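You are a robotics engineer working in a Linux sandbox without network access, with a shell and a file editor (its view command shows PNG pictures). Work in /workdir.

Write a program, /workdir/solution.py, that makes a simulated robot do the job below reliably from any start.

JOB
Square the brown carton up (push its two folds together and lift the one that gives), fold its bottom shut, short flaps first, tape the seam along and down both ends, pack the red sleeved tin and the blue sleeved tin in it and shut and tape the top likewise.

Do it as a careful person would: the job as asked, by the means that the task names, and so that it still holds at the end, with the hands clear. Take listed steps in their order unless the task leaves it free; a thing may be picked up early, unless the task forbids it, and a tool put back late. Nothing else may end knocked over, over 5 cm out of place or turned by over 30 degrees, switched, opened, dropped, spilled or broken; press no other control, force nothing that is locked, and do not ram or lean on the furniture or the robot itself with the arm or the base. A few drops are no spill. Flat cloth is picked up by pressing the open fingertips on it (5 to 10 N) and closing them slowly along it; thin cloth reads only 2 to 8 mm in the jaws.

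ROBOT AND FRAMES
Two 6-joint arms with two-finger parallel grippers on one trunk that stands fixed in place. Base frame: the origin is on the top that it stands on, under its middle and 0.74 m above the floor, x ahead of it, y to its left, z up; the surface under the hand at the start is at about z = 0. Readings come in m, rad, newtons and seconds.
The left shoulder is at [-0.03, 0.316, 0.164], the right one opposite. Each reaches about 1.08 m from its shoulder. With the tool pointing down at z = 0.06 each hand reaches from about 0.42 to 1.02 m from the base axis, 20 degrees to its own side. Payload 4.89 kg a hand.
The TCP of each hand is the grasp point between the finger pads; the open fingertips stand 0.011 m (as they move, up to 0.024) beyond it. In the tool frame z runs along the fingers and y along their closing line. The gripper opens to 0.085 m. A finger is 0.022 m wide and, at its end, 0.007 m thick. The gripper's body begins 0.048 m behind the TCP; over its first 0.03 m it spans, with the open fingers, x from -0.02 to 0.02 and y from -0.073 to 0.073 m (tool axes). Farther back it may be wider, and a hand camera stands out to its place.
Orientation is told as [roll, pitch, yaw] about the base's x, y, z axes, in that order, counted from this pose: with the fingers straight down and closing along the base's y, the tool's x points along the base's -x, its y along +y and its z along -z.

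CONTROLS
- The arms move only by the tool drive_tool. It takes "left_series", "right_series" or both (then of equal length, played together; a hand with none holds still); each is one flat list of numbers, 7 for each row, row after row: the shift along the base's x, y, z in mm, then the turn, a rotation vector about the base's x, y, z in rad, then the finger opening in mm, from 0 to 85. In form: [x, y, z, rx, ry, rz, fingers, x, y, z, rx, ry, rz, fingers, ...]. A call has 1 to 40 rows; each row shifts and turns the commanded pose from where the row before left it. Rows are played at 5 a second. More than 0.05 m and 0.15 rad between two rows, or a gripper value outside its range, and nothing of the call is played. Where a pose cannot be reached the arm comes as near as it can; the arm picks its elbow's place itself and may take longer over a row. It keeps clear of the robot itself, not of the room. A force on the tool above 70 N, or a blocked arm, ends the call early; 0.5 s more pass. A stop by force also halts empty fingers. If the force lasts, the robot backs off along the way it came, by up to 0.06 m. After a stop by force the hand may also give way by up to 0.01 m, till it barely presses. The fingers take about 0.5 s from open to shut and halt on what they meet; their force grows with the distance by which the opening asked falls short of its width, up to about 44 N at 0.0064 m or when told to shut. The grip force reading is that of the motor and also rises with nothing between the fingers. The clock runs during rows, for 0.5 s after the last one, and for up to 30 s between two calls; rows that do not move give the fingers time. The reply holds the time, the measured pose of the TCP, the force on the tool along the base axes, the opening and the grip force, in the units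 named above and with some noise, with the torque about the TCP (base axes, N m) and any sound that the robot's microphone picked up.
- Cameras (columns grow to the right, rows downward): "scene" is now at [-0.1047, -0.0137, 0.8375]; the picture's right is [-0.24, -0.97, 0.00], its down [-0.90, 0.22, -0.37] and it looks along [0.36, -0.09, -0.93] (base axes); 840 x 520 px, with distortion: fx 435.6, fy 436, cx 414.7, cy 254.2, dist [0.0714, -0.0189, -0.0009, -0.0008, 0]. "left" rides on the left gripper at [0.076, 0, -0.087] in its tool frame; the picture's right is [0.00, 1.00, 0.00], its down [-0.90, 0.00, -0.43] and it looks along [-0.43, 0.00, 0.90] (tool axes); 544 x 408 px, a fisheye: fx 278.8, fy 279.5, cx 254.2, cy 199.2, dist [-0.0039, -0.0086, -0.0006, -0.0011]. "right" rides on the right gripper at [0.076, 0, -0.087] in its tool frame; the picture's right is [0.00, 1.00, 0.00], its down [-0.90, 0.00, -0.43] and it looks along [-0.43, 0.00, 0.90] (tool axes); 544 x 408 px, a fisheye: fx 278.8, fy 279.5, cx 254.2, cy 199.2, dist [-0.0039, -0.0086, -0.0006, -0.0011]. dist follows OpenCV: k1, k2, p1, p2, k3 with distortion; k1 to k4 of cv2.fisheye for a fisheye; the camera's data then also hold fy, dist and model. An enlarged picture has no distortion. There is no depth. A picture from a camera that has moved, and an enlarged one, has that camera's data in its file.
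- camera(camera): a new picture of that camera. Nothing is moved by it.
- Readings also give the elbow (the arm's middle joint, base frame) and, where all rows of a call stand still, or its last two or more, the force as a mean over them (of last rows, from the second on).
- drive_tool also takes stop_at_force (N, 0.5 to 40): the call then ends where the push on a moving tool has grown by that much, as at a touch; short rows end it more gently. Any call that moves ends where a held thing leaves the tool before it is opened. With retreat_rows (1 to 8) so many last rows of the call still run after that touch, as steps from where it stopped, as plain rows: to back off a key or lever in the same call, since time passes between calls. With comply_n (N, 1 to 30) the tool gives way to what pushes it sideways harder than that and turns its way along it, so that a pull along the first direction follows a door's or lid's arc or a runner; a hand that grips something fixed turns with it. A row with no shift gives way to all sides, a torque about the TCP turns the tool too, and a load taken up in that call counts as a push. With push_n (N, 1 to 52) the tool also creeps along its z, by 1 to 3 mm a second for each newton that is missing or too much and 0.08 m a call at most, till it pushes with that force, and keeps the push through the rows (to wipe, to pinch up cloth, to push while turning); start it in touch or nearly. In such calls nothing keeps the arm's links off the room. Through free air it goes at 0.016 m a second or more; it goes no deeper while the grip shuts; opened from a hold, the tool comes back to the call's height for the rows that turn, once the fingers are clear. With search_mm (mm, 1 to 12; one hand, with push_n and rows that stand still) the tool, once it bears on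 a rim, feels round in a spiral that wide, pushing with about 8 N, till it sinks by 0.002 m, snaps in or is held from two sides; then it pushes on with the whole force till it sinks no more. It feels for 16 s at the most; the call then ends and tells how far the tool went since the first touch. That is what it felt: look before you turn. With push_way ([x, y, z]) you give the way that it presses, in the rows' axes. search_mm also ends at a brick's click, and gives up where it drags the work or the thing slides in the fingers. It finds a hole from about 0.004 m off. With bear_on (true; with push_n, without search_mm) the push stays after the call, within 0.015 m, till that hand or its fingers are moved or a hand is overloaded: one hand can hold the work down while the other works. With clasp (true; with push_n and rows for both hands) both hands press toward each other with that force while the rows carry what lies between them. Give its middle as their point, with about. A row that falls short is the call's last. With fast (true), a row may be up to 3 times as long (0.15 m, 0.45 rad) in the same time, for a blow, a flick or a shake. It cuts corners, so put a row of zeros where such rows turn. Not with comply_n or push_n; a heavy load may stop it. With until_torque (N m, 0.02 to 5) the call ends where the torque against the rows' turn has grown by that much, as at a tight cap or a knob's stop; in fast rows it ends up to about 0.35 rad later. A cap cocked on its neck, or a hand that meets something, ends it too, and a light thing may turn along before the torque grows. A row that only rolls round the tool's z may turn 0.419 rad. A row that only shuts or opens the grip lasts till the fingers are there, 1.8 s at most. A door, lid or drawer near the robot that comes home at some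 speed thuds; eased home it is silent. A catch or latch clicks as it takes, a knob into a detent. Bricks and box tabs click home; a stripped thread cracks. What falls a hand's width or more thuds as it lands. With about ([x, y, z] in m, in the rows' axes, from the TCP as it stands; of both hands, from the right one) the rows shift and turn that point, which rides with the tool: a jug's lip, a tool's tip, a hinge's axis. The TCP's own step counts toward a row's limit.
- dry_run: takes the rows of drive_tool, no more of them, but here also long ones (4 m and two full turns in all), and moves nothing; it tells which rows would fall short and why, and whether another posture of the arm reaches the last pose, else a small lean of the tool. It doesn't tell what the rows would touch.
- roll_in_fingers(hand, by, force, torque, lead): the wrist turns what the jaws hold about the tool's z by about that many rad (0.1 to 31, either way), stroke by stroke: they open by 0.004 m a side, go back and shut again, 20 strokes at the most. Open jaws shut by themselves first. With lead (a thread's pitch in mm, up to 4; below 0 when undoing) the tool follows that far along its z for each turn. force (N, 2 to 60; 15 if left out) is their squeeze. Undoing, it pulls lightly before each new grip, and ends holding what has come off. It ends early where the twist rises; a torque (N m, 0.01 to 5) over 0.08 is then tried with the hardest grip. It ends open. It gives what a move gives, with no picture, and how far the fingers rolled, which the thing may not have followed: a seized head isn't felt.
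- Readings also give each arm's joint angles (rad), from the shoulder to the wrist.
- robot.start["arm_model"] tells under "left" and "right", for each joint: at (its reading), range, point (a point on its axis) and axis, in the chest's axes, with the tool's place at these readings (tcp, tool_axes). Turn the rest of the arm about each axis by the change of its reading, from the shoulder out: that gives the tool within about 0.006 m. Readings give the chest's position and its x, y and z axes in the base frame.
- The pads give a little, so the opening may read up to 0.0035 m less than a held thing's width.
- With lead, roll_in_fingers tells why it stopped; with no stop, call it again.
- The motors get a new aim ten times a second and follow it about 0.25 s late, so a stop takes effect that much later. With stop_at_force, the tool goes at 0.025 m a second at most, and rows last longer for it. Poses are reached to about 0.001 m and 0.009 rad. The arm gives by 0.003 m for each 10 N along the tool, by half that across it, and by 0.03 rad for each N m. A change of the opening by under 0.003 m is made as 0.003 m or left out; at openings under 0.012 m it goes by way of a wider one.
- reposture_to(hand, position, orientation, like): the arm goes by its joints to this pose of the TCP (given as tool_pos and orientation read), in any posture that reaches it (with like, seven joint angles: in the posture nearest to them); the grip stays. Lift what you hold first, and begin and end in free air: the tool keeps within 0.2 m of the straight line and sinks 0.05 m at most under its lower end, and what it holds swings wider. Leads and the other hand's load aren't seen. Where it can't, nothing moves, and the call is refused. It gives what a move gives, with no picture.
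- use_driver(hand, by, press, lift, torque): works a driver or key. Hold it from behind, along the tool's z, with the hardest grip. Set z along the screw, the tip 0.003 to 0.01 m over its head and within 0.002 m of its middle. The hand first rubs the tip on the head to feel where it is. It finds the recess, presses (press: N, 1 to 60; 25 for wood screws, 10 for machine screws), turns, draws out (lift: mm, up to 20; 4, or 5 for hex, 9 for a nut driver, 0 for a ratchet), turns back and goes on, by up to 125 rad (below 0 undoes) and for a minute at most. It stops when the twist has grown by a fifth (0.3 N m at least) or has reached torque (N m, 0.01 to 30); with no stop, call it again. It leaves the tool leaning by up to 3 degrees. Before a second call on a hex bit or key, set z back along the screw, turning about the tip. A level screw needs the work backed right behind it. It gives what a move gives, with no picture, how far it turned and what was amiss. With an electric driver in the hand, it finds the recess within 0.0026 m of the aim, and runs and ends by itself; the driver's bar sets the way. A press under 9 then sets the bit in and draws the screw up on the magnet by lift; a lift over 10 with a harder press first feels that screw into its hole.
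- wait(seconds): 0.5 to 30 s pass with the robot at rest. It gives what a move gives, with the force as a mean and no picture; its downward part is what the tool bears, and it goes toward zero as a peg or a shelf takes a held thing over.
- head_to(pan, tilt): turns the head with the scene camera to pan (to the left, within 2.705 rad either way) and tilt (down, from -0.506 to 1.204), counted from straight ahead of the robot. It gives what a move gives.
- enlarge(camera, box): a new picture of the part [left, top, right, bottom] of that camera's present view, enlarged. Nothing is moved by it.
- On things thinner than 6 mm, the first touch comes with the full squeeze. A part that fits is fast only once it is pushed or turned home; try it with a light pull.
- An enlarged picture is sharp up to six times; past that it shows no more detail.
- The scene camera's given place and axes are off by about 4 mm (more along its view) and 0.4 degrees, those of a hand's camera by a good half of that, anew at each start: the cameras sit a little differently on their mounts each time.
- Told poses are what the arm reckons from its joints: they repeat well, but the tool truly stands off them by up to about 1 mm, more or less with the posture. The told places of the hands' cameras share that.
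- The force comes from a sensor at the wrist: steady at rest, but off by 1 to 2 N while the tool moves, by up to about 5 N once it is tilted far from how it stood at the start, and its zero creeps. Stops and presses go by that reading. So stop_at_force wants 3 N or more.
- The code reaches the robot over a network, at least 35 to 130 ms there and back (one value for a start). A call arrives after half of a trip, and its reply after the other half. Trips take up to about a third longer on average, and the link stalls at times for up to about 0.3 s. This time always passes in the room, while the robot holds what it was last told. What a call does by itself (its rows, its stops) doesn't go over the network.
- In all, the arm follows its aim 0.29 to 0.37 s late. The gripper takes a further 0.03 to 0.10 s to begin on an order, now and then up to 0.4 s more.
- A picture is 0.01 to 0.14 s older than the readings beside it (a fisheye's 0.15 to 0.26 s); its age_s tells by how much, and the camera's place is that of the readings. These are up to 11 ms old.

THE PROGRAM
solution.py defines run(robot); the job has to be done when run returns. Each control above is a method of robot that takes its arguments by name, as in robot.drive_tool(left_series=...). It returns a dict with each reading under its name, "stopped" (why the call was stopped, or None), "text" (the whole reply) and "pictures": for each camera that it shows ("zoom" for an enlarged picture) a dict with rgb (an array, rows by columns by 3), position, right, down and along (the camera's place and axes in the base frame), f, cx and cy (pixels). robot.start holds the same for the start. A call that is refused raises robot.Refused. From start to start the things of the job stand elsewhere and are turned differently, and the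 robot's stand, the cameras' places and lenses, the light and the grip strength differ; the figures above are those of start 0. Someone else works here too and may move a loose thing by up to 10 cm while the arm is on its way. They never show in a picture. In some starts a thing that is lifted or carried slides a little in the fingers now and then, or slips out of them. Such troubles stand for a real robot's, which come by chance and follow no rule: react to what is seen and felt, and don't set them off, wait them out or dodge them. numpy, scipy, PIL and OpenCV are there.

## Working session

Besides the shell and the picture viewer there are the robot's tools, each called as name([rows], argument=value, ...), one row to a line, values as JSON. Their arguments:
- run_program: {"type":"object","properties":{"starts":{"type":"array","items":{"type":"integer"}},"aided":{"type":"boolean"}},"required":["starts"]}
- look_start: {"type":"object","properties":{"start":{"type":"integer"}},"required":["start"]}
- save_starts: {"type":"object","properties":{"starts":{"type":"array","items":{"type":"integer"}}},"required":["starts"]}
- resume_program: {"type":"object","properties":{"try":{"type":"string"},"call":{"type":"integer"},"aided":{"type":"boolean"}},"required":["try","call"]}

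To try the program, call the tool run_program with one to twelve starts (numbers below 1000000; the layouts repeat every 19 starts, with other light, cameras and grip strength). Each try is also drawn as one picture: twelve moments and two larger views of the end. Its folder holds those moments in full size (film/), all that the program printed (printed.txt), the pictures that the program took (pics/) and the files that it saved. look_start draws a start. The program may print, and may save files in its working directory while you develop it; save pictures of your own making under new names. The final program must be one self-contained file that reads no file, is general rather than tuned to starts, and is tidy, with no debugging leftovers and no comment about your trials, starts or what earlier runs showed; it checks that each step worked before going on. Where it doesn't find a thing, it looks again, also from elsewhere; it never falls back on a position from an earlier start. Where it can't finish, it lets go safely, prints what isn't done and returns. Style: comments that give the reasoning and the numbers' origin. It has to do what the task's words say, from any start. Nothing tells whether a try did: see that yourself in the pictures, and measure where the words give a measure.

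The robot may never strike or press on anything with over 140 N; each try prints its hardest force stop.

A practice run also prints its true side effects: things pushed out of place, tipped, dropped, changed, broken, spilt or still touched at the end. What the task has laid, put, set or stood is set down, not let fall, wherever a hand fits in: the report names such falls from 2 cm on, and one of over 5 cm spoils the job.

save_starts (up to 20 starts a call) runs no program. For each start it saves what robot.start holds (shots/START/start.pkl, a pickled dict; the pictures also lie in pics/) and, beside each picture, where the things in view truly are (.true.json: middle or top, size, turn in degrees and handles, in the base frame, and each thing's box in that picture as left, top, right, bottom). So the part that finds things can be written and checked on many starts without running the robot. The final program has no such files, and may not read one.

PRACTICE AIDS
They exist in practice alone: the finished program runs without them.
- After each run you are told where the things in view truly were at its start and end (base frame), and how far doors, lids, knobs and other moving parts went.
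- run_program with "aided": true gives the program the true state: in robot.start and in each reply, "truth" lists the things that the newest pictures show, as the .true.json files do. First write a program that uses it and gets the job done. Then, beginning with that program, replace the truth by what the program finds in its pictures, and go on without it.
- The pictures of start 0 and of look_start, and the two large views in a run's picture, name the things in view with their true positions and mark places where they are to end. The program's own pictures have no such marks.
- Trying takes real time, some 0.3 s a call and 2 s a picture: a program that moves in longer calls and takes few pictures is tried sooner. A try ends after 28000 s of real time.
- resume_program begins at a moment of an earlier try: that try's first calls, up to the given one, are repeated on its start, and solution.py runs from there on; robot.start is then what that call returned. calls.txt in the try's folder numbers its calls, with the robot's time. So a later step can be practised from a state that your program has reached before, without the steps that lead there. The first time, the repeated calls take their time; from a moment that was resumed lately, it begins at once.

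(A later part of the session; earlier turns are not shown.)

```bash
cd /workdir; wc -l /tmp/l2a.txt; cat /tmp/l2a.txt | cut -c1-150 | head -150
```

```text
95 /tmp/l2a.txt
{'red sleeved tin': (0.213, -0.409, -15.0), 'blue sleeved tin': (0.483, -0.457, -83.0), 'red tape gun': (0.268, -0.961, 17.0), 'flat strap': (0.418, 0
0.26 -0.44 0   -   -   -   -   -   -   -   -   -   - |   -   -   -   -   -   -   -   -   -   - |
0.26 -0.44 90   -   -   -   -   -   -   -   -   -   - |   -   -   -   -   -   -   -   -   -   - |
0.26 -0.48 0   -   -   -   -   -   -   -   -   -   - |   -   -   -   -   -   -   -   -   -   - |
0.26 -0.48 60   -   -   -   -   -   -   -   -   -   - |   -   -   -   -   -   -   -   -   -   - |
0.26 -0.48 75   -   -   -   -   -   -   -   -   -   - |   -   -   -   -   -   -   -   -   -   - |
0.26 -0.48 90   -   -   -   -   -   -   -   -   -   - |   -   -   -   -   -   -   -   -   -   - |
0.26 -0.48 105   -   -   -   -   -   -   -   -   -   - |   -   -   -   -   -   -   -   -   -   - |
0.26 -0.54 -30   -   -   -   -   -   -   -   -   -   - |   -   -   -   -   -   -   -   -   -   - |
0.26 -0.54 -15   -   -   -   -   -   -   -   -   -   - |   -   -   -   -   -   -   -   -   -   - |
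0.26 -0.54 0   -   -   -   -   -   -   -   -   -   - |   -   -   -   -   -   -   -   -   -   - |
0.26 -0.54 30   -   -   -   -   -   -   -   -   -   - |   -   -   -   -   -   -   -   -   -   - |
0.26 -0.54 45   -   -   -   -   -   -   -   -   -   - |   -   -   -   -   -   -   -   -   -   - |
0.26 -0.54 60   -   -   -   -   -   -   -   -   -   - |   -   -   -   -   -   -   -   -   -   - |
0.26 -0.54 75   -   -   -   -   -   -   -   -   -   - |   -   -   -   -   -   -   -   -   -   - |
0.26 -0.54 90   -   -   -   -   -   -   -   -   -   - |   -   -   -   -   -   -   -   -   -   - |
0.26 -0.54 105   -   -   -   -   -   -   -   -   -   - |   -   -   -   -   -   -   -   -   -   - |
0.3 -0.44 -15   -   -   -   -   -   -   -   -   -   - |   -   -   -   -   -   -   -   -   -   - |
0.3 -0.44 0   -   -   -   -   -   -   -   -   -   - |   -   -   -   -   -   -   -   -   -   - |
0.3 -0.44 15   -   -   -   -   -   -   -   -   -   - |   -   -   -   -   -   -   -   -   -   - |
0.3 -0.44 90   -   -   -   -   -   -   -   -   -   - |   -   -   -   -   -   -   -   -   -   - |
0.3 -0.48 -45   -   -   -   -   -   -   -   -   -   - |   -   -   -   -   -   -   -   -   -   - |
0.3 -0.48 -30   -   -   -   -   -   -   -   -   -   - |   -   -   -   -   -   -   -   -   -   - |
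0.3 -0.48 -15   -   -   -   -   -   -   -   -   -   - |   -   -   -   -   -   -   -   -   -   - |
0.3 -0.48 0   -   -   -   -   -   -   -   -   -   - |   -   -   -   -   -   -   -   -   -   - |
0.3 -0.48 15   -   -   -   -   -   -   -   -   -   - |   -   -   -   -   -   -   -   -   -   - |
0.3 -0.48 30   -   -   -   -   -   -   -   -   -   - |   -   -   -   -   -   -   -   -   -   - |
0.3 -0.48 45   -   -   -   -   -   -   -   -   -   - |   -   -   -   -   -   -   -   -   -   - |
0.3 -0.48 60   -   -   -   -   -   -   -   -   -   - |   -   -   -   -   -   -   -   -   -   - |
0.3 -0.48 75   -   -   -   -   -   -   -   -   -   - |   -   -   -   -   -   -   -   -   -   - |
0.3 -0.48 90   -   -   -   -   -   -   -   -   -   - |   -   -   -   -   -   -   -   -   -   - |
0.3 -0.48 105   -   -   -   -   -   -   -   -   -   - |   -   -   -   -   -   -   -   -   -   - |
0.3 -0.48 120   -   -   -   -   -   -   -   -   -   - |   -   -   -   -   -   -   -   -   -   - |
0.3 -0.54 -45   -   -   -   -   -   -   -   -   -   - |   -   -   -   -   -   -   -   -   -   - |
0.3 -0.54 -30   -   -   -   -   -   -   -   -   -   - |   -   -   -   -   -   -   -   -   -   - |
0.3 -0.54 -15   -   -   -   -   -   -   -   -   -   - |   -   -   -   -   -   -   -   -   -   - |
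0.3 -0.54 0   -   -   -   -   -   -   -   -   -   - |   -   -   -   -   -   -   -   -   -   - |
0.3 -0.54 15   -   -   -   -   -   -   -   -   -   - |   -   -   -   -   -   -   -   -   -   - |
0.3 -0.54 30   -   -   -   -   -   -   -   -   -   - |   -   -   -   -   -   -   -   -   -   - |
0.3 -0.54 45   -   -   -   -   -   -   -   -   -   - |   -   -   -   -   -   -   -   -   -   - |
0.3 -0.54 60   -   -   -   -   8   1   -   -   -   - |   -   -   -   -   -   -   -   -   -   - |
0.3 -0.54 75   -   -   -   -  14   0   -   -   -   - |   -   -   -   -   -   -   -   -   -   - |
0.3 -0.54 90   -   -   -   -   1   -   -   -   -   - |   -   -   -   -   -   -   -   -   -   - |
0.3 -0.54 105   -   -   -   -   -   -   -   -   -   - |   -   -   -   -   -   -   -   -   -   - |
0.3 -0.54 120   -   -   -   -   -   -   -   -   -   - |   -   -   -   -   -   -   -   -   -   - |
0.34 -0.44 -15   -   -   -   -   -   -   -   -   -   - |   -   -   -   -   -   -   -   -   -   - |
0.34 -0.44 0   -   -   -   -   -   -   -   -   -   - |   -   -   -   -   -   -   -   -   -   - |
0.34 -0.44 15   -   -   -   -   -   -   -   -   -   - |   -   -   -   -   -   -   -   -   -   - |
0.34 -0.44 30   -   -   -   -   -   -   -   -   -   - |   -   -   -   -   -   -   -   -   -   - |
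0.34 -0.44 90   -   -   -   -  21   8   -   -   -   - |   -   -   -   -   -   -   -   -   -   - |
0.34 -0.44 105   -   -   -   -  19   5   -   -   -   - |   -   -   -   -   -   -   -   -   -   - |
0.34 -0.48 -45   -   -   -   -   -   -   -   -   -   - |   -   -   -   -   -   -   -   -   -   - |
0.34 -0.48 -30   -   -   -   -   -   -   -   -   -   - |   -   -   -   -   -   -   -   -   -   - |
0.34 -0.48 -15   -   -   -   -   -   -   -   -   -   - |   -   -   -   -   -   -   -   -   -   - |
0.34 -0.48 0   -   -   -   -   -   -   -   -   -   - |   -   -   -   -   -   -   -   -   -   - |
0.34 -0.48 15   -   -   -   -   -   -   -   -   -   - |   -   -   -   -   -   -   -   -   -   - |
0.34 -0.48 30   -   -   -   -   -   -   -   -   -   - |   -   -   -   -   -   -   -   -   -   - |
0.34 -0.48 45   -   -   -   -  27  19   -   -   -   - |   -   -   -   -   -   -   -   -   -   - |
0.34 -0.48 60   -   -   -   -  18  22   -   -   -   - |   -   -   -   -   -   -   -   -   -   - |
0.34 -0.48 75   -   -   -   -  22  15   -   -   -   - |   -   -   -   -   -   -   -   -   -   - |
0.34 -0.48 90   -   -   -   -  24  15   -   -   -   - |   -   -   -   -   -   -   -   -   -   - |
0.34 -0.48 105   -   -   -   -  13   1   -   -   -   - |   -   -   -   -   -   -   -   -   -   - |
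0.34 -0.48 120   -   -   -   -   -   -   -   -   -   - |   -   -   -   -   -   -   -   -   -   - |
0.34 -0.54 -45   -   -   -   -   -   -   -   -   -   - |   -   -   -   -   -   -   -   -   -   - |
0.34 -0.54 -30   -   -   -   -   -   -   -   -   -   - |   -   -   -   -   -   -   -   -   -   - |
0.34 -0.54 -15   -   -   -   -   -   -   -   -   -   - |   -   -   -   -   -   -   -   -   -   - |
0.34 -0.54 0   -   -   -   -   -   -   -   -   -   - |   -   -   -   -   -   -   -   -   -   - |
0.34 -0.54 15   -   -   -   -   -   -   -   -   -   - |   -   -   -   -   -   -   -   -   -   - |
0.34 -0.54 30   -   -   -   -   -   -   -   -   -   - |   -   -   -   -   -   -   -   -   -   - |
0.34 -0.54 45   -   -   -   -   -   1   -   -   -   - |   -   -   -   -   -   -   -   -   -   - |
0.34 -0.54 60   -   -   -   -  20  27   -   -   -   - |   -   -   -   -   -   -   -   -   -   - |
0.34 -0.54 75   -   -   -   -  27  25   -   -   -   - |   -   -   -   -   -   -   -   -   -   - |
0.34 -0.54 90   -   -   -   -  26  13   -   -   -   - |   -   -   -   -   -   -   -   -   -   - |
0.34 -0.54 105   -   -   -   -   2   -   -   -   -   - |   -   -   -   -   -   -   -   -   -   - |
0.34 -0.54 120   -   -   -   -   -   -   -   -   -   - |   -   -   -   -   -   -   -   -   -   - |
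0.38 -0.44 -15   -   -   -   -   -   -   -   -   -   - |   -   -   -   -   -   -   -   -   -   - |
0.38 -0.44 0   -   -   -   -   -   -   -   -   -   - |   -   -   -   -   -   -   -   -   -   - |
0.38 -0.44 30   -   -   -   -   -   9   -   -   -   - |   -   -   -   -   -   -   -   -   -   - |
0.38 -0.44 60   -   -   -   -  24  24   -   -   -   - |   -   -   -   -   -   -   -   -   -   - |
0.38 -0.44 90   -   -   -   -  24  24   -   -   -   - |   -   -   -   -   -   -   -   -   -   - |
0.38 -0.44 105   -   -   -   -  24  26   -   -   -   - |   -   -   -   -   -   -   -   -   -   - |
0.38 -0.48 -30   -   -   -   -   -   -   -   -   -   - |   -   -   -   -   -   -   -   -   -   - |
0.38 -0.48 -15   -   -   -   -   -   -   -   -   -   - |   -   -   -   -   -   -   -   -   -   - |
0.38 -0.48 0   -   -   -   -   -   -   -   -   -   - |   -   -   -   -   -   -   -   -   -   - |
0.38 -0.48 45   -   -   -   -   9  19   -   -   -   - |   -   -   -   -   -   -   -   -   -   - |
0.38 -0.48 60   -   -   -   -  26  21   -   -   -   - |   -   -   -   -   -   -   -   -   -   - |
0.38 -0.48 75   -   -   -   -  24  24   -   -   -   - |   -   -   -   -   -   -   -   -   -   - |
0.38 -0.48 90   -   -   -   -  24  24   -   -   -   - |   -   -   -   -   -   -   -   -   -   - |
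0.38 -0.48 105   -   -   -   -  21  26   -   -   -   - |   -   -   -   -   -   -   -   -   -   - |
0.38 -0.54 0   -   -   -   -   -   -   -   -   -   - |   -   -   -   -   -   -   -   -   -   - |
0.38 -0.54 75   -   -   -   -  34  31   -   -   -   - |   -   -   -   -   -   -   -   -   -   - |
0.38 -0.54 90   -   -   -   -  35  33   -   -   -   - |   -   -   -   -   -   -   -   -   -   - |
0.38 -0.54 105   -   -   -   -  30  29   -   -   -   - |   -   -   -   -   -   -   -   -   -   - |
0.42 -0.44 30   -   -   -   -   -   -   -   -   -   - |   -   -   -   -   -   -   -   -   -   - |
0.42 -0.44 75   -   -   -   -  24  24   -   -   -   - |   -   -   -   -   -   -   -   -   -   - |
```

```bash
cd /workdir; cat dev/spy.py | head -80; cat dev/see.py; python dev/pics.py 078_start195 2 840 128 133 143 f04 2>&1 | tail -3; sed -n 125,131p runs/078_start195/calls.txt
```

```text
# ---- dev: logging
import time as _time, json as _json, traceback as _tb, pickle as _pickle
np.set_printoptions(precision=4,suppress=True,linewidth=200)
_LOG=open('log.txt','a',buffering=1)
def log(*a): print(*a,file=_LOG)
def _mm(f): p=table_place(f); return '(%.0f %.0f %.1f)'%(p[0]*1000,p[1]*1000,p[2])
REPLAY={}
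class Spy:
    def __init__(s,robot): s.robot=robot; s.start=robot.start; s.Refused=robot.Refused; s.n=globals().get('CALL0',0); s.truth={}; s.cell=None; s.t=0; s.new={}; s.last={k:v for k,v in robot.start.items() if k!='pictures'}
    def __getattr__(s,name):
        def f(**kw):
            debug=kw.pop('debug',False)
            if s.n+1 in REPLAY:
                was,r=REPLAY[s.n+1]; assert was==name,(s.n+1,was,name)
            else: r=getattr(s.robot,name)(**kw)
            s.n+=1; s.t=r.get('time',s.t)
            keep={k:v for k,v in r.items() if k!='pictures' or (name in('camera','enlarge') and not debug and globals().get('KEEP',True))}
            with open('replies.pkl','ab') as g: _pickle.dump((s.n,name,keep),g)
            if 'left_tool_pos' in r: s.last={k:v for k,v in r.items() if k!='pictures'}
            if name in('camera','enlarge'): s.new={}
            for t in r.get('truth') or (): s.truth[t['name']]=t; s.new[t['name']]=t
            fr=[x for x in _tb.extract_stack() if x.name not in('_run_code','_run_module_as_main','run_path','_run_module_code','f','drive','play','run','<lambda>','w','<module>','accomplish','attempt','_press')][-2:]
            o='%d %s t=%.0f'%(s.n,'/'.join('%s:%d'%(x.name,x.lineno) for x in fr),s.t)
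            if name in('camera','enlarge'):
                with open('truth.jsonl','a') as g: g.write(_json.dumps({'call':s.n,'cam':kw['camera'] if name=='camera' else 'zoom','truth':r.get('truth'),'q':[a.joints.tolist() for a in s.cell.arms],'w':[float(a.width) for a in s.cell.arms],'corr':s.job.eyes.mount.tolist(),'box':None if s.job.box is None else _bx(s.job.box),'shapes':[_bx(b) for b in s.job.shapes],'by':[x.name for x in _tb.extract_stack()][-6:-1],'held':{k:(v[0],v[1].tolist()) for k,v in s.job.held.items()},'places':{n:p.tolist() for n,p in s.job.places.items()},'step':s.step})+'\n')
                log(o,name,kw['camera'])
            elif name in('drive_tool','wait'):
                for h in [k[:-7] for k in kw if k.endswith('series')] or ['left','right']:
                    o+=' |%s p%s F%s M%s w%.1f'%(h[0],np.round(np.array(r[h+'_tool_pos'])*1000).astype(int).tolist(),r[h+'_wrist_force'],r[h+'_wrist_torque'],r[h+'_grip_width']*1000)
                if r.get('heard'): o+=' H:'+str(r['heard'])[:60]
                if r['stopped']: o+=' STOP '+str(r['stopped'])[:90]
                if 'out of reach' in r['text']: o+=' REACH '+[l for l in r['text'].split('\n') if 'out of reach' in l][0][-110:]
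                log(o.replace(', ',','))
            return r
        return f
def _true(spy,name):
    n,d={'carton':('brown carton',0),'gun':('red tape gun',0),'red tin':('red sleeved tin',90),'blue tin':('blue sleeved tin',90)}[name]
    t=spy.new.get(n); return '-' if t is None else _mm(on_table(*t['centre'][:2],t['yaw']+d))
def _wrap(cls,name,show):
    g=getattr(cls,name)
    def w(*a,**k):
        r=g(*a,**k); show(r,*a); return r
    setattr(cls,name,w)
_find=find
def find(picture,name,near=None):
    r=_find(picture,name,near); log('  find',name,'-' if r[0] is None else _mm(r[0]),'%.2f'%r[1],'true',_true(SPY,name)); return r
def _bx(b): return [b.frame.tolist(),[int(x) for x in b.shut],[float(x) for x in b.folded],float(b.angle)]
def _ub(v): return Box(np.array(v[0]),tuple(v[1]),tuple(v[2]),v[3])
_wrap(Eyes,'flat_carton',lambda r,s,p: log('  carton',_mm(r),'true',_true(SPY,'carton')))
_fa=find_again
def find_again(picture,name,places):
    r=_fa(picture,name,places)
    if r[1]<0.5 or not is_near(r[0],places[name],0.005,3): log('  again',name,_mm(r[0]),'%.2f'%r[1],'was',_mm(places[name]),'true',_true(SPY,name))
    return r
def _showbox(b):
    T=SPY.new; f=b.frame; t=T.get('brown carton'); i=T.get('brown carton inside'); tr=None; ax=0 if abs(f[2,0])<0.5 else 1
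    if i is not None and abs(f[2,2])>0.9: tr=np.array(i['top'][:2]),i['yaw']
    elif t is not None: tr=(np.array(t['centre'])-turn(Z,wrapped(t['yaw']-heading(f[:3,ax]),90))@f[:3,:3]@[0,0.077,0])[:2],t['yaw']
    return '(%.0f %.0f %.1f) up%d %s a%.0f'%(f[0,3]*1000,f[1,3]*1000,heading(f[:3,ax]),b.upper_end,[round(x) for x in b.folded],b.angle)+('' if tr is None else ' err(%.0f %.0f %.1f)'%(*(f[:2,3]-tr[0])*1000,wrapped(heading(f[:3,ax])-tr[1],90)))
def _flaps(): return ' '.join('%s=%.0f'%(''.join(w[0] for w in k.split()[2:4]),t['now']) for k,t in sorted(SPY.new.items()) if 'now' in t and 'carton' in k)
_fb=find_box
def find_box(picture,shapes,*c):
    r=_fb(picture,shapes,*c); log('  find_box',_showbox(r[0]),'%.2f'%r[1]); return r
_wrap(Eyes,'box',lambda r,*a: log('  BOX',_showbox(r[0]),_flaps()))
_wrap(Eyes,'tins_in',lambda r,*a: log('  TINS IN',r,[(k[:4],t['centre'],t['yaw']) for k,t in SPY.new.items() if 'sleeved' in k]))
_wrap(Eyes,'grip_on_gun',lambda r,s,a,g: log('  GUN IN HAND roller off',(apply(g@inverse(r),ROLLER)-ROLLER)*1000,'pitch %.1f'%np.degrees(twist(r,g)[1])))
_st=shows_tape
def shows_tape(p,b,*e):
    r=_st(p,b,*e); log('  TAPE',e,r); return r
_w=Cell.press
def _press(s,arm,direction,*a):
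    _w(s,arm,direction,*a); j=SPY.job
    if len(arm.load): log('      roller',np.round(apply(inverse(j.box.ground())@s.left.tool@inverse(j.held['left'][1]),ROLLER)*1000,1),'F',np.round(j.box.ground()[:3,:3].T@(s.left.force-a[-1]),1))
Cell.press=_press
_b=Cell.begin
def _begin(c,*moves,**k): log('  rooms',[round(m.room*1000) for m in moves]); _b(c,*moves,**k)
Cell.begin=_begin
_init=Trouble.__init__
# helpers for perception tests
import sys,glob,json,time,re,pickle
sys.path.insert(0,'/workdir/dev')
import numpy as np, cv2, xlib, lay
src=''.join(open('/workdir/src/'+f).read() for f in('a_geo.py','b_arm.py','c_things.py','d_see.py','e_job.py'))
S=type(sys)('S'); open('/tmp/SRC.py','w').write(src); exec(compile(src,'/tmp/SRC.py','exec'),S.__dict__)
np.set_printoptions(precision=3,suppress=True,linewidth=200)
def truth(r):
    T={}
    for l in open(r+'/truth.jsonl'):
        for t in json.loads(l)['truth']: T[t['name']]=t
    return T
def hiding(ql=None,qr=None):
    b=[S.Arm(h).body(np.array(q) if q is not None else S.FOLDED_BACK,0.085,S.NO_LOAD)[0] for h,q in(('left',ql),('right',qr))]
    return S.robot_balls(b)
def overlay(pic,rgb,outline,frame,col=(0,255,0)):
    for look,(pts,out) in outline.groups:
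        for u in pic.project(S.apply(frame,pts.reshape(-1,3))): cv2.circle(rgb,(int(round(u[0]*4)),int(round(u[1]*4))),3,col,-1,cv2.LINE_AA,2)
def shots(r):
    """(log entry, picture data) for each picture of a dev run"""
    L=[json.loads(l) for l in open(r+'/truth.jsonl')]; F=[f for f in sorted(glob.glob(r+'/pics/*.png')) if '/000_' not in f]
    F=F[-len(L):]; return [(l,xlib.loadpic(f),f) for l,f in zip(L,F)]
class FakeCell:
    def __init__(s,l,D):
        s.arms=s.left,s.right=S.Arm('left'),S.Arm('right')
        for a,q,w in zip(s.arms,l['q'],l['w']): a.joints=np.array(q); a.width=w; a.tool=a.shape(a.joints)[0]
        s.robot=s; s.D=D
    def camera(s,camera): return {'pictures':{camera:s.D}}
    def wait(s,t): pass
    def other(s,a): return s.right if a is s.left else s.left
def picture_of(l,D):
    c=FakeCell(l,D); e=S.Eyes(c); e.mount=np.array(l['corr'])
    return e.scene_picture(D) if l['cam'] in('scene','zoom') else e.hand_picture(getattr(c,l['cam']))
def mm(f): p=S.table_place(f); return '(%.0f %.0f %.1f)'%(p[0]*1000,p[1]*1000,p[2])
def true_place(l,name):
    n,d={'carton':('brown carton',0),'gun':('red tape gun',0),'red tin':('red sleeved tin',90),'blue tin':('blue sleeved tin',90)}[name]
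    return next((S.on_table(*t['centre'][:2],t['yaw']+d) for t in l['truth'] or () if t['name']==n),None)
def sheet(ims,cols,W,path='/workdir/v/a.png'):
    ims=[cv2.resize(i,(W,int(W*i.shape[0]/i.shape[1])),interpolation=cv2.INTER_AREA) for i in ims]; H=max(i.shape[0] for i in ims)
    ims=[cv2.copyMakeBorder(i,0,H-i.shape[0],0,0,0) for i in ims]; ims+=[ims[0]*0]*(-len(ims)%cols)
    cv2.imwrite(path,np.vstack([np.hstack(ims[i:i+cols]) for i in range(0,len(ims),cols)])[...,::-1])
def box_of(v): return S.Box(np.array(v[0]),tuple(v[1]),tuple(v[2]),v[3])
def masked(p,D):
    rgb=D['rgb'].copy(); m=p.image[...,3]<0.5; rgb[m]=(rgb[m]*0.6+np.array([0,0,90])).astype('u1'); return rgb
def logged(r):
    """(log entry, picture data) from replies.pkl"""
    r=sorted(glob.glob('/workdir/runs/%s*'%r))[-1]; L={}
    for l in open(r+'/truth.jsonl'): l=json.loads(l); L[l['call']]=l
    g=open(r+'/replies.pkl','rb')
    while True:
        try: k,name,rep=pickle.load(g)
        except EOFError: return
        if k in L and rep.get('pictures'): yield L[k],list(rep['pictures'].values())[0]
def job_at(r,step,call=None):
    """a Job in the state logged before a step; with call, the arms as after that call"""
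    import io
    r=sorted(glob.glob('/workdir/runs/%s*'%r))[-1]
    class U(pickle.Unpickler):
        def find_class(s,m,n): return getattr(S,n) if not m.startswith(('numpy','builtins')) else super().find_class(m,n)
    k,n,(d,blocks,clutter,mount,pan,last,ov,arms)=U(open(r+'/state%02d.pkl'%step,'rb')).load()
    if call:
        g=open(r+'/replies.pkl','rb')
        while True:
            k,name,rep=pickle.load(g)
            if k>call: break
            if 'left_tool_pos' in rep: last=rep
    rob=type('R',(),{'start':last,'Refused':KeyError})(); j=S.Job(rob); j.__dict__.update(d); j.cell.blocks,j.cell.clutter=blocks,clutter
    j.box=j.box and box_of(j.box); j.shapes=[box_of(b) for b in j.shapes]; j.rolling_site=j.rolling_site and box_of(j.rolling_site)
    return j
NAMES='base shoulder upper elbow fore w1 w2 w3 links fingers camera block'.split()
def why(cell,arm,tool,opening=0.085,load=S.NO_LOAD,other=None):
    q=arm.solve(tool)[0]; balls,own=arm.body(q,opening,load); part=[NAMES[k] for k in S.BALL_PART]+['load']*len(load); o={'own':round(own*1000)}
    for n in ['clutter',*cell.blocks]:
        r=np.hypot(S.map_value(cell.clutter,balls[:,:3]),np.maximum(balls[:,2]-S.CLUTTER_HEIGHT,0))-balls[:,3] if n=='clutter' else np.min([S.block_distance(balls[:,:3],*b) for b in cell.blocks[n]] or [1+0*balls[:,3]],0)-balls[:,3]
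        r[:S.BALL_COUNTS[0]]=1
        if r.min()<0.03: o[n]=(part[r.argmin()],round(r.min()*1000))
    ob=cell.other(arm).balls() if other is None else other
    D=S.norm(balls[:,None,:3]-ob[None,:,:3])-balls[:,None,3]-ob[None,:,3]; i,k=np.unravel_index(D.argmin(),D.shape); o['arms']=(part[i],NAMES[S.BALL_PART[k]],round(D.min()*1000),round(float(S.room_between(balls[None],ob)[0])*1000))
    return o
    i=P[w[0]] if w[0] in P else cv2.imread(glob.glob(r+'/film/%s*'%w[0][1:])[0])
                                           ~~~~~~~~~~~~~~~~~~~~~~~~~~~~~~~~~^^^
IndexError: list index out of range
125 465.6 s drive_tool
126 468.7 s drive_tool
127 474.0 s drive_tool
128 479.5 s drive_tool
129 479.8 s camera
130 487.3 s enlarge
131 496.9 s drive_tool
```

```bash
cd /workdir; python dev/pics.py 078_start195 2 760 129 143; cat > /tmp/q20.py <<'EOF'
import sys; sys.path.insert(0,'/workdir/dev')
from see import *
j=job_at('078_start195',6,137); c=j.cell; r=j.right
mv=None
print(S.table_place(j.box.frame), j.places.keys(), S.table_place(j.places['gun']))
# the grip from the hand's pose
place=j.places['gun']; grip=S.inverse(place)@S.raised(r.tool,-0.05); print(grip)
j.forget('gun'); r.load=S.load_of('gun',grip); r.aim=r.tool; r.opening=0
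j2=job_at('078_start195',6,138); goal=j2.right.tool
import time; t=time.time(); poses=c.way_to(r,r.solve(goal)[0],0); print(time.time()-t,len(poses))
for p in poses:
    q=r.solve(p)[0]; g=p@S.inverse(grip)
    print((p[:3,3]*1000).round(), np.degrees(q).round(), 'nose',(S.apply(g,S.ROLLER)*1000).round(),'gunz',g[:3,2].round(2), why(c,r,p,0.022,r.load))
EOF
python /tmp/q20.py | cut -c1-260
```

```text
[   0.332   -0.074 -137.323] dict_keys(['gun', 'blue tin', 'red tin']) [ 0.232 -0.58  -6.028]
[[ 0.925  0.001 -0.38  -0.054]
 [ 0.001 -1.    -0.    -0.018]
 [-0.38   0.    -0.925  0.032]
 [ 0.     0.     0.     1.   ]]
1.5734686851501465 36
[ 192. -594.   95.] [-65. -26. 149. 116. 111. 116.] nose [ 386. -625.   94.] gunz [-0.    0.05  1.  ] {'own': 52, 'arms': ('elbow', 'w2', 387, 50)}
[ 209. -593.  110.] [-59. -27. 148. 117. 113. 115.] nose [ 406. -599.  109.] gunz [-0.01  0.1   1.  ] {'own': 55, 'arms': ('elbow', 'w2', 375, 50)}
[ 227. -589.  125.] [-54. -29. 147. 118. 114. 114.] nose [ 424. -572.  125.] gunz [-0.03  0.14  0.99] {'own': 58, 'arms': ('elbow', 'w2', 368, 50)}
[ 245. -582.  141.] [-48. -30. 147. 118. 116. 113.] nose [ 438. -542.  142.] gunz [-0.05  0.19  0.98] {'own': 60, 'arms': ('elbow', 'w2', 366, 50)}
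[ 263. -573.  159.] [-42. -31. 146. 119. 117. 111.] nose [ 450. -510.  158.] gunz [-0.09  0.23  0.97] {'own': 63, 'arms': ('elbow', 'w2', 371, 50)}
[ 280. -561.  176.] [-37. -33. 145. 120. 119. 110.] nose [ 458. -477.  175.] gunz [-0.13  0.26  0.96] {'own': 66, 'arms': ('elbow', 'w2', 382, 50)}
[ 296. -546.  195.] [-31. -34. 144. 121. 120. 109.] nose [ 463. -442.  193.] gunz [-0.18  0.29  0.94] {'own': 69, 'arms': ('elbow', 'w2', 398, 50)}
[ 310. -529.  214.] [-25. -36. 143. 122. 122. 107.] nose [ 464. -407.  210.] gunz [-0.24  0.31  0.92] {'own': 72, 'arms': ('elbow', 'elbow', 403, 50)}
[ 322. -508.  236.] [-19. -37. 142. 123. 123. 106.] nose [ 461. -369.  230.] gunz [-0.3   0.32  0.9 ] {'own': 70, 'arms': ('elbow', 'elbow', 408, 50)}
[ 332. -485.  258.] [-13. -39. 142. 123. 125. 105.] nose [ 454. -330.  250.] gunz [-0.37  0.32  0.87] {'own': 66, 'arms': ('shoulder', 'shoulder', 411, 50)}
[ 338. -461.  280.] [ -6. -40. 141. 124. 127. 103.] nose [ 441. -293.  270.] gunz [-0.44  0.3   0.85] {'own': 61, 'arms': ('shoulder', 'shoulder', 407, 50)}
[ 341. -436.  303.] [ -0. -42. 140. 125. 128. 102.] nose [ 425. -258.  290.] gunz [-0.51  0.28  0.82] {'own': 57, 'arms': ('shoulder', 'shoulder', 405, 50)}
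[ 340. -411.  326.] [  6. -43. 139. 126. 130. 100.] nose [ 404. -224.  311.] gunz [-0.57  0.24  0.78] {'own': 52, 'arms': ('shoulder', 'shoulder', 406, 50)}
[ 334. -384.  351.] [ 13. -45. 138. 127. 132.  99.] nose [ 376. -192.  333.] gunz [-0.64  0.19  0.75] {'own': 47, 'arms': ('shoulder', 'shoulder', 409, 50)}
[ 325. -358.  376.] [ 20. -47. 137. 128. 133.  97.] nose [ 345. -163.  356.] gunz [-0.69  0.13  0.71] {'own': 42, 'arms': ('shoulder', 'shoulder', 416, 50)}
[ 311. -336.  401.] [ 27. -48. 136. 129. 135.  96.] nose [ 310. -140.  378.] gunz [-0.74  0.06  0.67] {'own': 36, 'arms': ('shoulder', 'shoulder', 425, 50)}
[ 294. -316.  426.] [ 34. -50. 135. 130. 137.  94.] nose [ 272. -121.  401.] gunz [-0.78 -0.02  0.62] {'own': 31, 'arms': ('load', 'links', 415, 50)}
[ 273. -299.  452.] [ 41. -52. 134. 131. 139.  93.] nose [ 230. -108.  424.] gunz [-0.81 -0.11  0.58] {'own': 24, 'arms': ('load', 'links', 400, 50)}
[ 262. -293.  464.] [ 44. -53. 133. 131. 140.  92.] nose [ 210. -105.  435.] gunz [-0.82 -0.16  0.55] {'own': 22, 'arms': ('load', 'w2', 393, 50)}
[ 262. -293.  464.] [ 44. -53. 133. 131. 140.  92.] nose [ 210. -105.  435.] gunz [-0.82 -0.16  0.55] {'own': 22, 'arms': ('load', 'w2', 393, 50)}
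[ 264. -280.  430.] [ 45. -52. 135. 130. 137.  93.] nose [203. -94. 401.] gunz [-0.77 -0.17  0.61] {'own': 29, 'arms': ('load', 'shoulder', 381, 50)}
[ 263. -268.  395.] [ 45. -51. 138. 129. 135.  93.] nose [195. -85. 368.] gunz [-0.72 -0.18  0.67] {'own': 36, 'arms': ('load', 'shoulder', 353, 50)}
[ 259. -259.  361.] [ 46. -50. 140. 127. 133.  94.] nose [185. -78. 334.] gunz [-0.67 -0.18  0.72] {'own': 43, 'arms': ('load', 'shoulder', 329, 50)}
[ 253. -251.  326.] [ 46. -49. 142. 126. 131.  95.] nose [173. -73. 301.] gunz [-0.61 -0.18  0.77] {'own': 50, 'arms': ('load', 'shoulder', 308, 50)}
[ 245. -246.  292.] [ 47. -48. 144. 125. 128.  96.] nose [159. -70. 269.] gunz [-0.54 -0.18  0.82] {'own': 57, 'arms': ('load', 'shoulder', 291, 50)}
[ 235. -243.  258.] [ 47. -47. 146. 123. 126.  97.] nose [145. -69. 238.] gunz [-0.48 -0.17  0.86] {'own': 63, 'arms': ('load', 'shoulder', 278, 50)}
[ 222. -242.  225.] [ 48. -46. 148. 122. 124.  97.] nose [128. -69. 209.] gunz [-0.41 -0.15  0.9 ] {'own': 56, 'arms': ('load', 'shoulder', 270, 50)}
[ 208. -243.  193.] [ 48. -45. 150. 121. 121.  98.] nose [111. -72. 180.] gunz [-0.34 -0.14  0.93] {'own': 49, 'arms': ('load', 'shoulder', 266, 50)}
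[ 187. -248.  154.] [ 49. -44. 153. 119. 119.  99.] nose [ 88. -77. 146.] gunz [-0.25 -0.11  0.96] {'own': 40, 'arms': ('load', 'shoulder', 270, 50)}
[ 163. -255.  119.] [ 49. -43. 155. 117. 116. 100.] nose [ 63. -85. 114.] gunz [-0.15 -0.08  0.99] {'own': 30, 'arms': ('load', 'shoulder', 278, 50)}
[ 148. -261.   98.] [ 50. -42. 157. 116. 114. 101.] nose [ 48. -91.  96.] gunz [-0.1  -0.06  0.99] {'own': 25, 'arms': ('load', 'shoulder', 285, 50)}
[ 148. -261.   98.] [ 50. -42. 157. 116. 114. 101.] nose [ 48. -91.  96.] gunz [-0.1  -0.06  0.99] {'own': 25, 'arms': ('load', 'shoulder', 285, 50)}
[ 165. -256.   94.] [ 46. -36. 155. 118. 113. 104.] nose [ 88. -75.  93.] gunz [-0.06 -0.04  1.  ] {'own': 33, 'arms': ('load', 'shoulder', 271, 50)}
[ 182. -253.   88.] [ 42. -29. 153. 119. 112. 107.] nose [126. -63.  87.] gunz [-0.03 -0.02  1.  ] {'own': 40, 'arms': ('load', 'shoulder', 268, 50)}
[ 195. -251.   82.] [ 39. -25. 151. 120. 111. 109.] nose [156. -58.  81.] gunz [-0.01 -0.01  1.  ] {'own': 45, 'box': ('load', 25), 'arms': ('load', 'shoulder', 272, 50)}
[ 195. -251.   82.] [ 39. -25. 151. 120. 111. 109.] nose [156. -58.  81.] gunz [-0.01 -0.01  1.  ] {'own': 45, 'box': ('load', 25), 'arms': ('load', 'shoulder', 272, 50)}
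```

View /workdir/v/a.png

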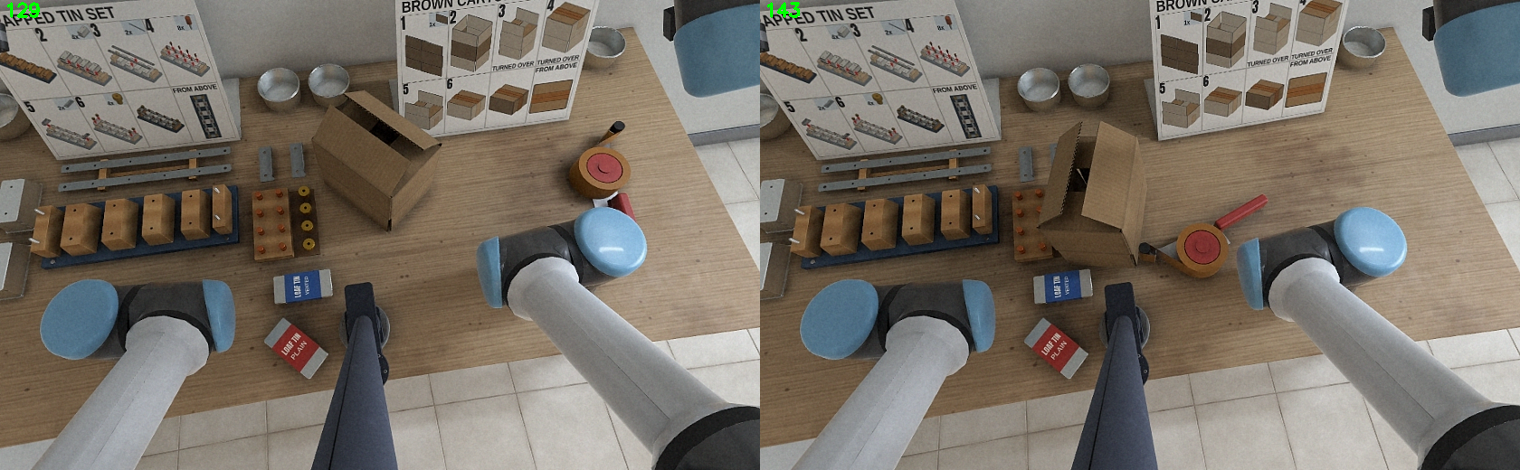

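```bash
cd /workdir; cat > dev/replay.py <<'EOF'
# replay.py RUN STEP FIRST LAST: run the step on logged replies, print each row's rooms for calls FIRST..LAST
import sys; sys.path.insert(0,'/workdir/dev')
from see import *
import io
def replay(run,step,first,last,show=None):
    r=sorted(glob.glob('/workdir/runs/%s*'%run))[-1]
    class U(pickle.Unpickler):
        def find_class(s,m,n): return getattr(S,n) if not m.startswith(('numpy','builtins')) else super().find_class(m,n)
    k,n,(d,blocks,clutter,mount,pan,lastr,ov,arms)=U(open(r+'/state%02d.pkl'%step,'rb')).load()
    j=job_at(run,step); j.eyes.mount,j.eyes.pan=mount,pan
    R={}; g=open(r+'/replies.pkl','rb')
    while True:
        try: kk,name,rep=pickle.load(g)
        except EOFError: break
        if n<kk<=last+1: R[kk]=(name,rep)
        if name=='camera' and j.eyes.overview is None: j.eyes.overview=S.Picture(rep['pictures']['scene'],S.NO_LOAD)
    for a,v in zip(j.cell.arms,arms): a.aim,a.opening,a.load=v[:3]
    class Rob:
        Refused=KeyError; count=n
        def __getattr__(s,name):
            def f(**kw):
                s.count+=1
                if s.count>last: raise SystemExit
                assert R[s.count][0]==name,(s.count,name,R[s.count][0])
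                if s.count>=first and name=='drive_tool':
                    for a in j.cell.arms:
                        if a.side+'_series' not in kw: continue
                        p=a.aim.copy(); print('call',s.count,a.side)
                        for row in np.reshape(kw[a.side+'_series'],(-1,7)):
                            p=S.pose(p[:3,3]+row[:3]/1000,S.Rotation.from_rotvec(row[3:6]).as_matrix()@p[:3,:3])
                            w=why(j.cell,a,p,max(a.width,row[6]/1000),a.load); w.pop('arms')
                            print('  ',(p[:3,3]*1000).round(),np.degrees(a.solve(p)[0]).round(),w)
                        print('  ended',(np.array(R[s.count][1][a.side+'_tool_pos'])*1000).round(),R[s.count][1]['time'],R[s.count][1].get('heard'))
                return R[s.count][1]
            return f
    j.cell.robot=j.eyes.robot=Rob()
    for st in j.steps()[step-2:]: j.accomplish(st[1:])
if __name__=='__main__': replay(sys.argv[1],*map(int,sys.argv[2:]))
EOF
sed -n 80,140p dev/spy.py | grep -n "state" ; python dev/replay.py 078_start195 6 131 142 2>&1 | cut -c1-170 | awk '/call|ended|box|Error|File/'
```

```text
6:def _state(job):
34:            _pickle.dump((k,SPY.n,_state(job)),open('state%02d.pkl'%k,'wb')); SPY.step=what
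37:        _pickle.dump((k+1,SPY.n,_state(job)),open('state%02d.pkl'%(k+1),'wb')); print('done')
call 131 right
  ended [ 206. -595.  106.] 496.9 None
call 134 right
  ended [ 194. -594.   76.] 500.0 None
call 135 right
  ended [ 176. -593.   32.] 502.8 None
call 136 right
  ended [ 176. -593.   32.] 504.7 None
call 137 right
  ended [ 176. -593.   82.] 536.4 None
call 138 right
   [ 195. -250.   82.] [ 39. -24. 150. 119. 111. 110.] {'own': 47, 'box': ('load', 22)}
   [ 195. -250.   82.] [ 39. -24. 150. 119. 111. 110.] {'own': 47, 'box': ('load', 22)}
  ended [ 195. -251.   82.] 551.1 None
call 139 right
   [ 195. -251.   77.] [ 39. -24. 152. 121. 111. 109.] {'own': 43, 'box': ('load', 25)}
   [ 195. -251.   72.] [ 39. -23. 152. 122. 111. 110.] {'own': 42, 'box': ('load', 24)}
   [ 195. -251.   67.] [ 39. -22. 152. 124. 111. 110.] {'own': 40, 'box': ('load', 24)}
   [ 195. -250.   62.] [ 39. -21. 153. 125. 111. 110.] {'own': 39, 'box': ('load', 24)}
   [ 195. -250.   57.] [ 39. -20. 153. 127. 111. 110.] {'own': 37, 'box': ('load', 24)}
   [ 195. -250.   52.] [ 39. -19. 154. 128. 111. 110.] {'own': 36, 'box': ('load', 23)}
   [ 195. -250.   47.] [ 39. -17. 154. 130. 111. 110.] {'own': 34, 'box': ('load', 23)}
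   [ 195. -250.   42.] [ 39. -16. 155. 131. 111. 110.] {'own': 33, 'box': ('load', 23)}
   [ 195. -250.   37.] [ 39. -15. 155. 133. 111. 110.] {'own': 31, 'box': ('load', 22)}
   [ 195. -250.   32.] [ 39. -14. 155. 134. 111. 110.] {'own': 30, 'box': ('load', 22)}
  ended [ 196. -250.   33.] 554.2 None
call 140 right
  ended [ 196. -250.   34.] 556.6 None
call 141 right
   [ 188. -228.   88.] [ 44. -21. 148. 117. 110. 115.] {'own': 57, 'box': ('links', 29), 'gun': ('fingers', 20)}
   [ 185. -221.  106.] [ 45. -23. 145. 113. 110. 117.] {'own': 67, 'box': ('links', 26)}
  ended [ 186. -221.  106.] 558.5 None
call 142 right
   [ 209. -243.  122.] [ 39. -25. 144. 109. 112. 107.] {'own': 71, 'box': ('links', 21)}
   [ 228. -267.  139.] [ 33. -27. 143. 107. 114.  98.] {'own': 75, 'box': ('links', 21)}
  ended [ 290. -385.  503.] 564.2 None
```

```bash
cd /workdir; ls runs/078_start195/film; python dev/replay.py 078_start195 6 138 138 2>&1 | cut -c1-150; python - <<'EOF'
import json
for l in open('/workdir/runs/078_start195/truth.jsonl'):
    l=json.loads(l)
    if l['call'] in(129,130,133,143):
        print(l['call'],[(t['name'],t.get('centre') or t.get('top'),t.get('yaw'),t.get('tilt')) for t in l['truth'] if t['name'] in('brown carton','brown carton inside','red tape gun')])
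EOF
```

```text
00_0s.png
01_212s.png
02_679s.png
03_842s.png
04_940s.png
05_1019s.png
06_1153s.png
07_1233s.png
08_1298s.png
09_1398s.png
10_1573s.png
11_1661s.png
call 138 right
   [ 197. -598.   99.] [-66. -26. 148. 116. 110. 115.] {'own': 55}
   [ 219. -600.  118.] [-61. -28. 147. 116. 110. 113.] {'own': 60}
   [ 241. -598.  137.] [-56. -29. 145. 117. 110. 110.] {'own': 66}
   [ 263. -592.  158.] [-52. -31. 144. 117. 110. 108.] {'own': 71}
   [ 284. -584.  179.] [-47. -32. 142. 118. 109. 106.] {'own': 77}
   [ 304. -572.  202.] [-43. -34. 140. 118. 109. 103.] {'own': 76}
   [ 323. -557.  225.] [-38. -36. 139. 119. 109. 101.] {'own': 69}
   [ 339. -539.  249.] [-34. -37. 137. 119. 109.  99.] {'own': 71}
   [ 351. -521.  271.] [-30. -38. 136. 119. 109.  97.] {'own': 79}
   [ 351. -521.  271.] [-30. -38. 136. 119. 109.  97.] {'own': 79}
   [ 359. -483.  274.] [-23. -39. 135. 118. 108.  96.] {'own': 100}
   [ 363. -446.  278.] [-17. -40. 135. 117. 107.  95.] {'own': 102}
   [ 361. -408.  281.] [-11. -40. 134. 115. 106.  95.] {'own': 104}
   [ 355. -370.  285.] [ -4. -41. 134. 114. 105.  94.] {'own': 106}
   [ 344. -334.  289.] [  2. -42. 133. 113. 104.  93.] {'own': 107}
   [ 329. -300.  292.] [  8. -43. 133. 111. 103.  93.] {'own': 109}
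   [ 310. -268.  296.] [ 14. -43. 132. 110. 102.  92.] {'own': 111}
   [ 286. -239.  299.] [ 21. -44. 132. 109. 101.  91.] {'own': 112}
   [ 267. -220.  302.] [ 25. -44. 131. 108. 100.  91.] {'own': 112}
   [ 267. -220.  302.] [ 25. -44. 131. 108. 100.  91.] {'own': 112}
   [ 248. -226.  269.] [ 26. -47. 136. 108. 100.  91.] {'own': 99}
   [ 228. -233.  235.] [ 27. -49. 140. 108. 101.  91.] {'own': 83}
   [ 209. -240.  201.] [ 28. -51. 145. 108. 101.  91.] {'own': 65}
   [ 195. -246.  176.] [ 29. -53. 148. 108. 101.  91.] {'own': 48}
   [ 195. -246.  176.] [ 29. -53. 148. 108. 101.  91.] {'own': 48}
   [ 194. -247.  137.] [ 33. -43. 150. 113. 105.  98.] {'own': 49}
   [ 188. -251.   98.] [ 38. -32. 152. 117. 109. 105.] {'own': 44}
   [ 181. -258.   70.] [ 41. -24. 153. 120. 112. 110.] {'own': 39}
   [ 181. -258.   70.] [ 41. -24. 153. 120. 112. 110.] {'own': 39}
   [ 195. -250.   82.] [ 39. -24. 150. 119. 111. 110.] {'own': 47, 'box': ('load', 22)}
   [ 195. -250.   82.] [ 39. -24. 150. 119. 111. 110.] {'own': 47, 'box': ('load', 22)}
  ended [ 195. -251.   82.] 551.1 None
129 [('brown carton', [0.282, -0.016, 0.127], -139.0, 90), ('brown carton inside', [0.332, -0.073, 0.171], -139.0, None)]
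130 [('brown carton', [0.282, -0.016, 0.127], -139.0, 90), ('brown carton inside', [0.332, -0.073, 0.171], -139.0, None)]
133 [('brown carton', [0.282, -0.016, 0.127], -139.0, 90), ('brown carton inside', [0.332, -0.073, 0.171], -139.0, None), ('red tape gun', [0.229, -0.578, 0.029], -5.0, 0)]
143 [('brown carton', [0.266, 0.093, 0.13], 165.0, 81), ('brown carton inside', [0.251, 0.025, 0.186], 165.0, None)]
```

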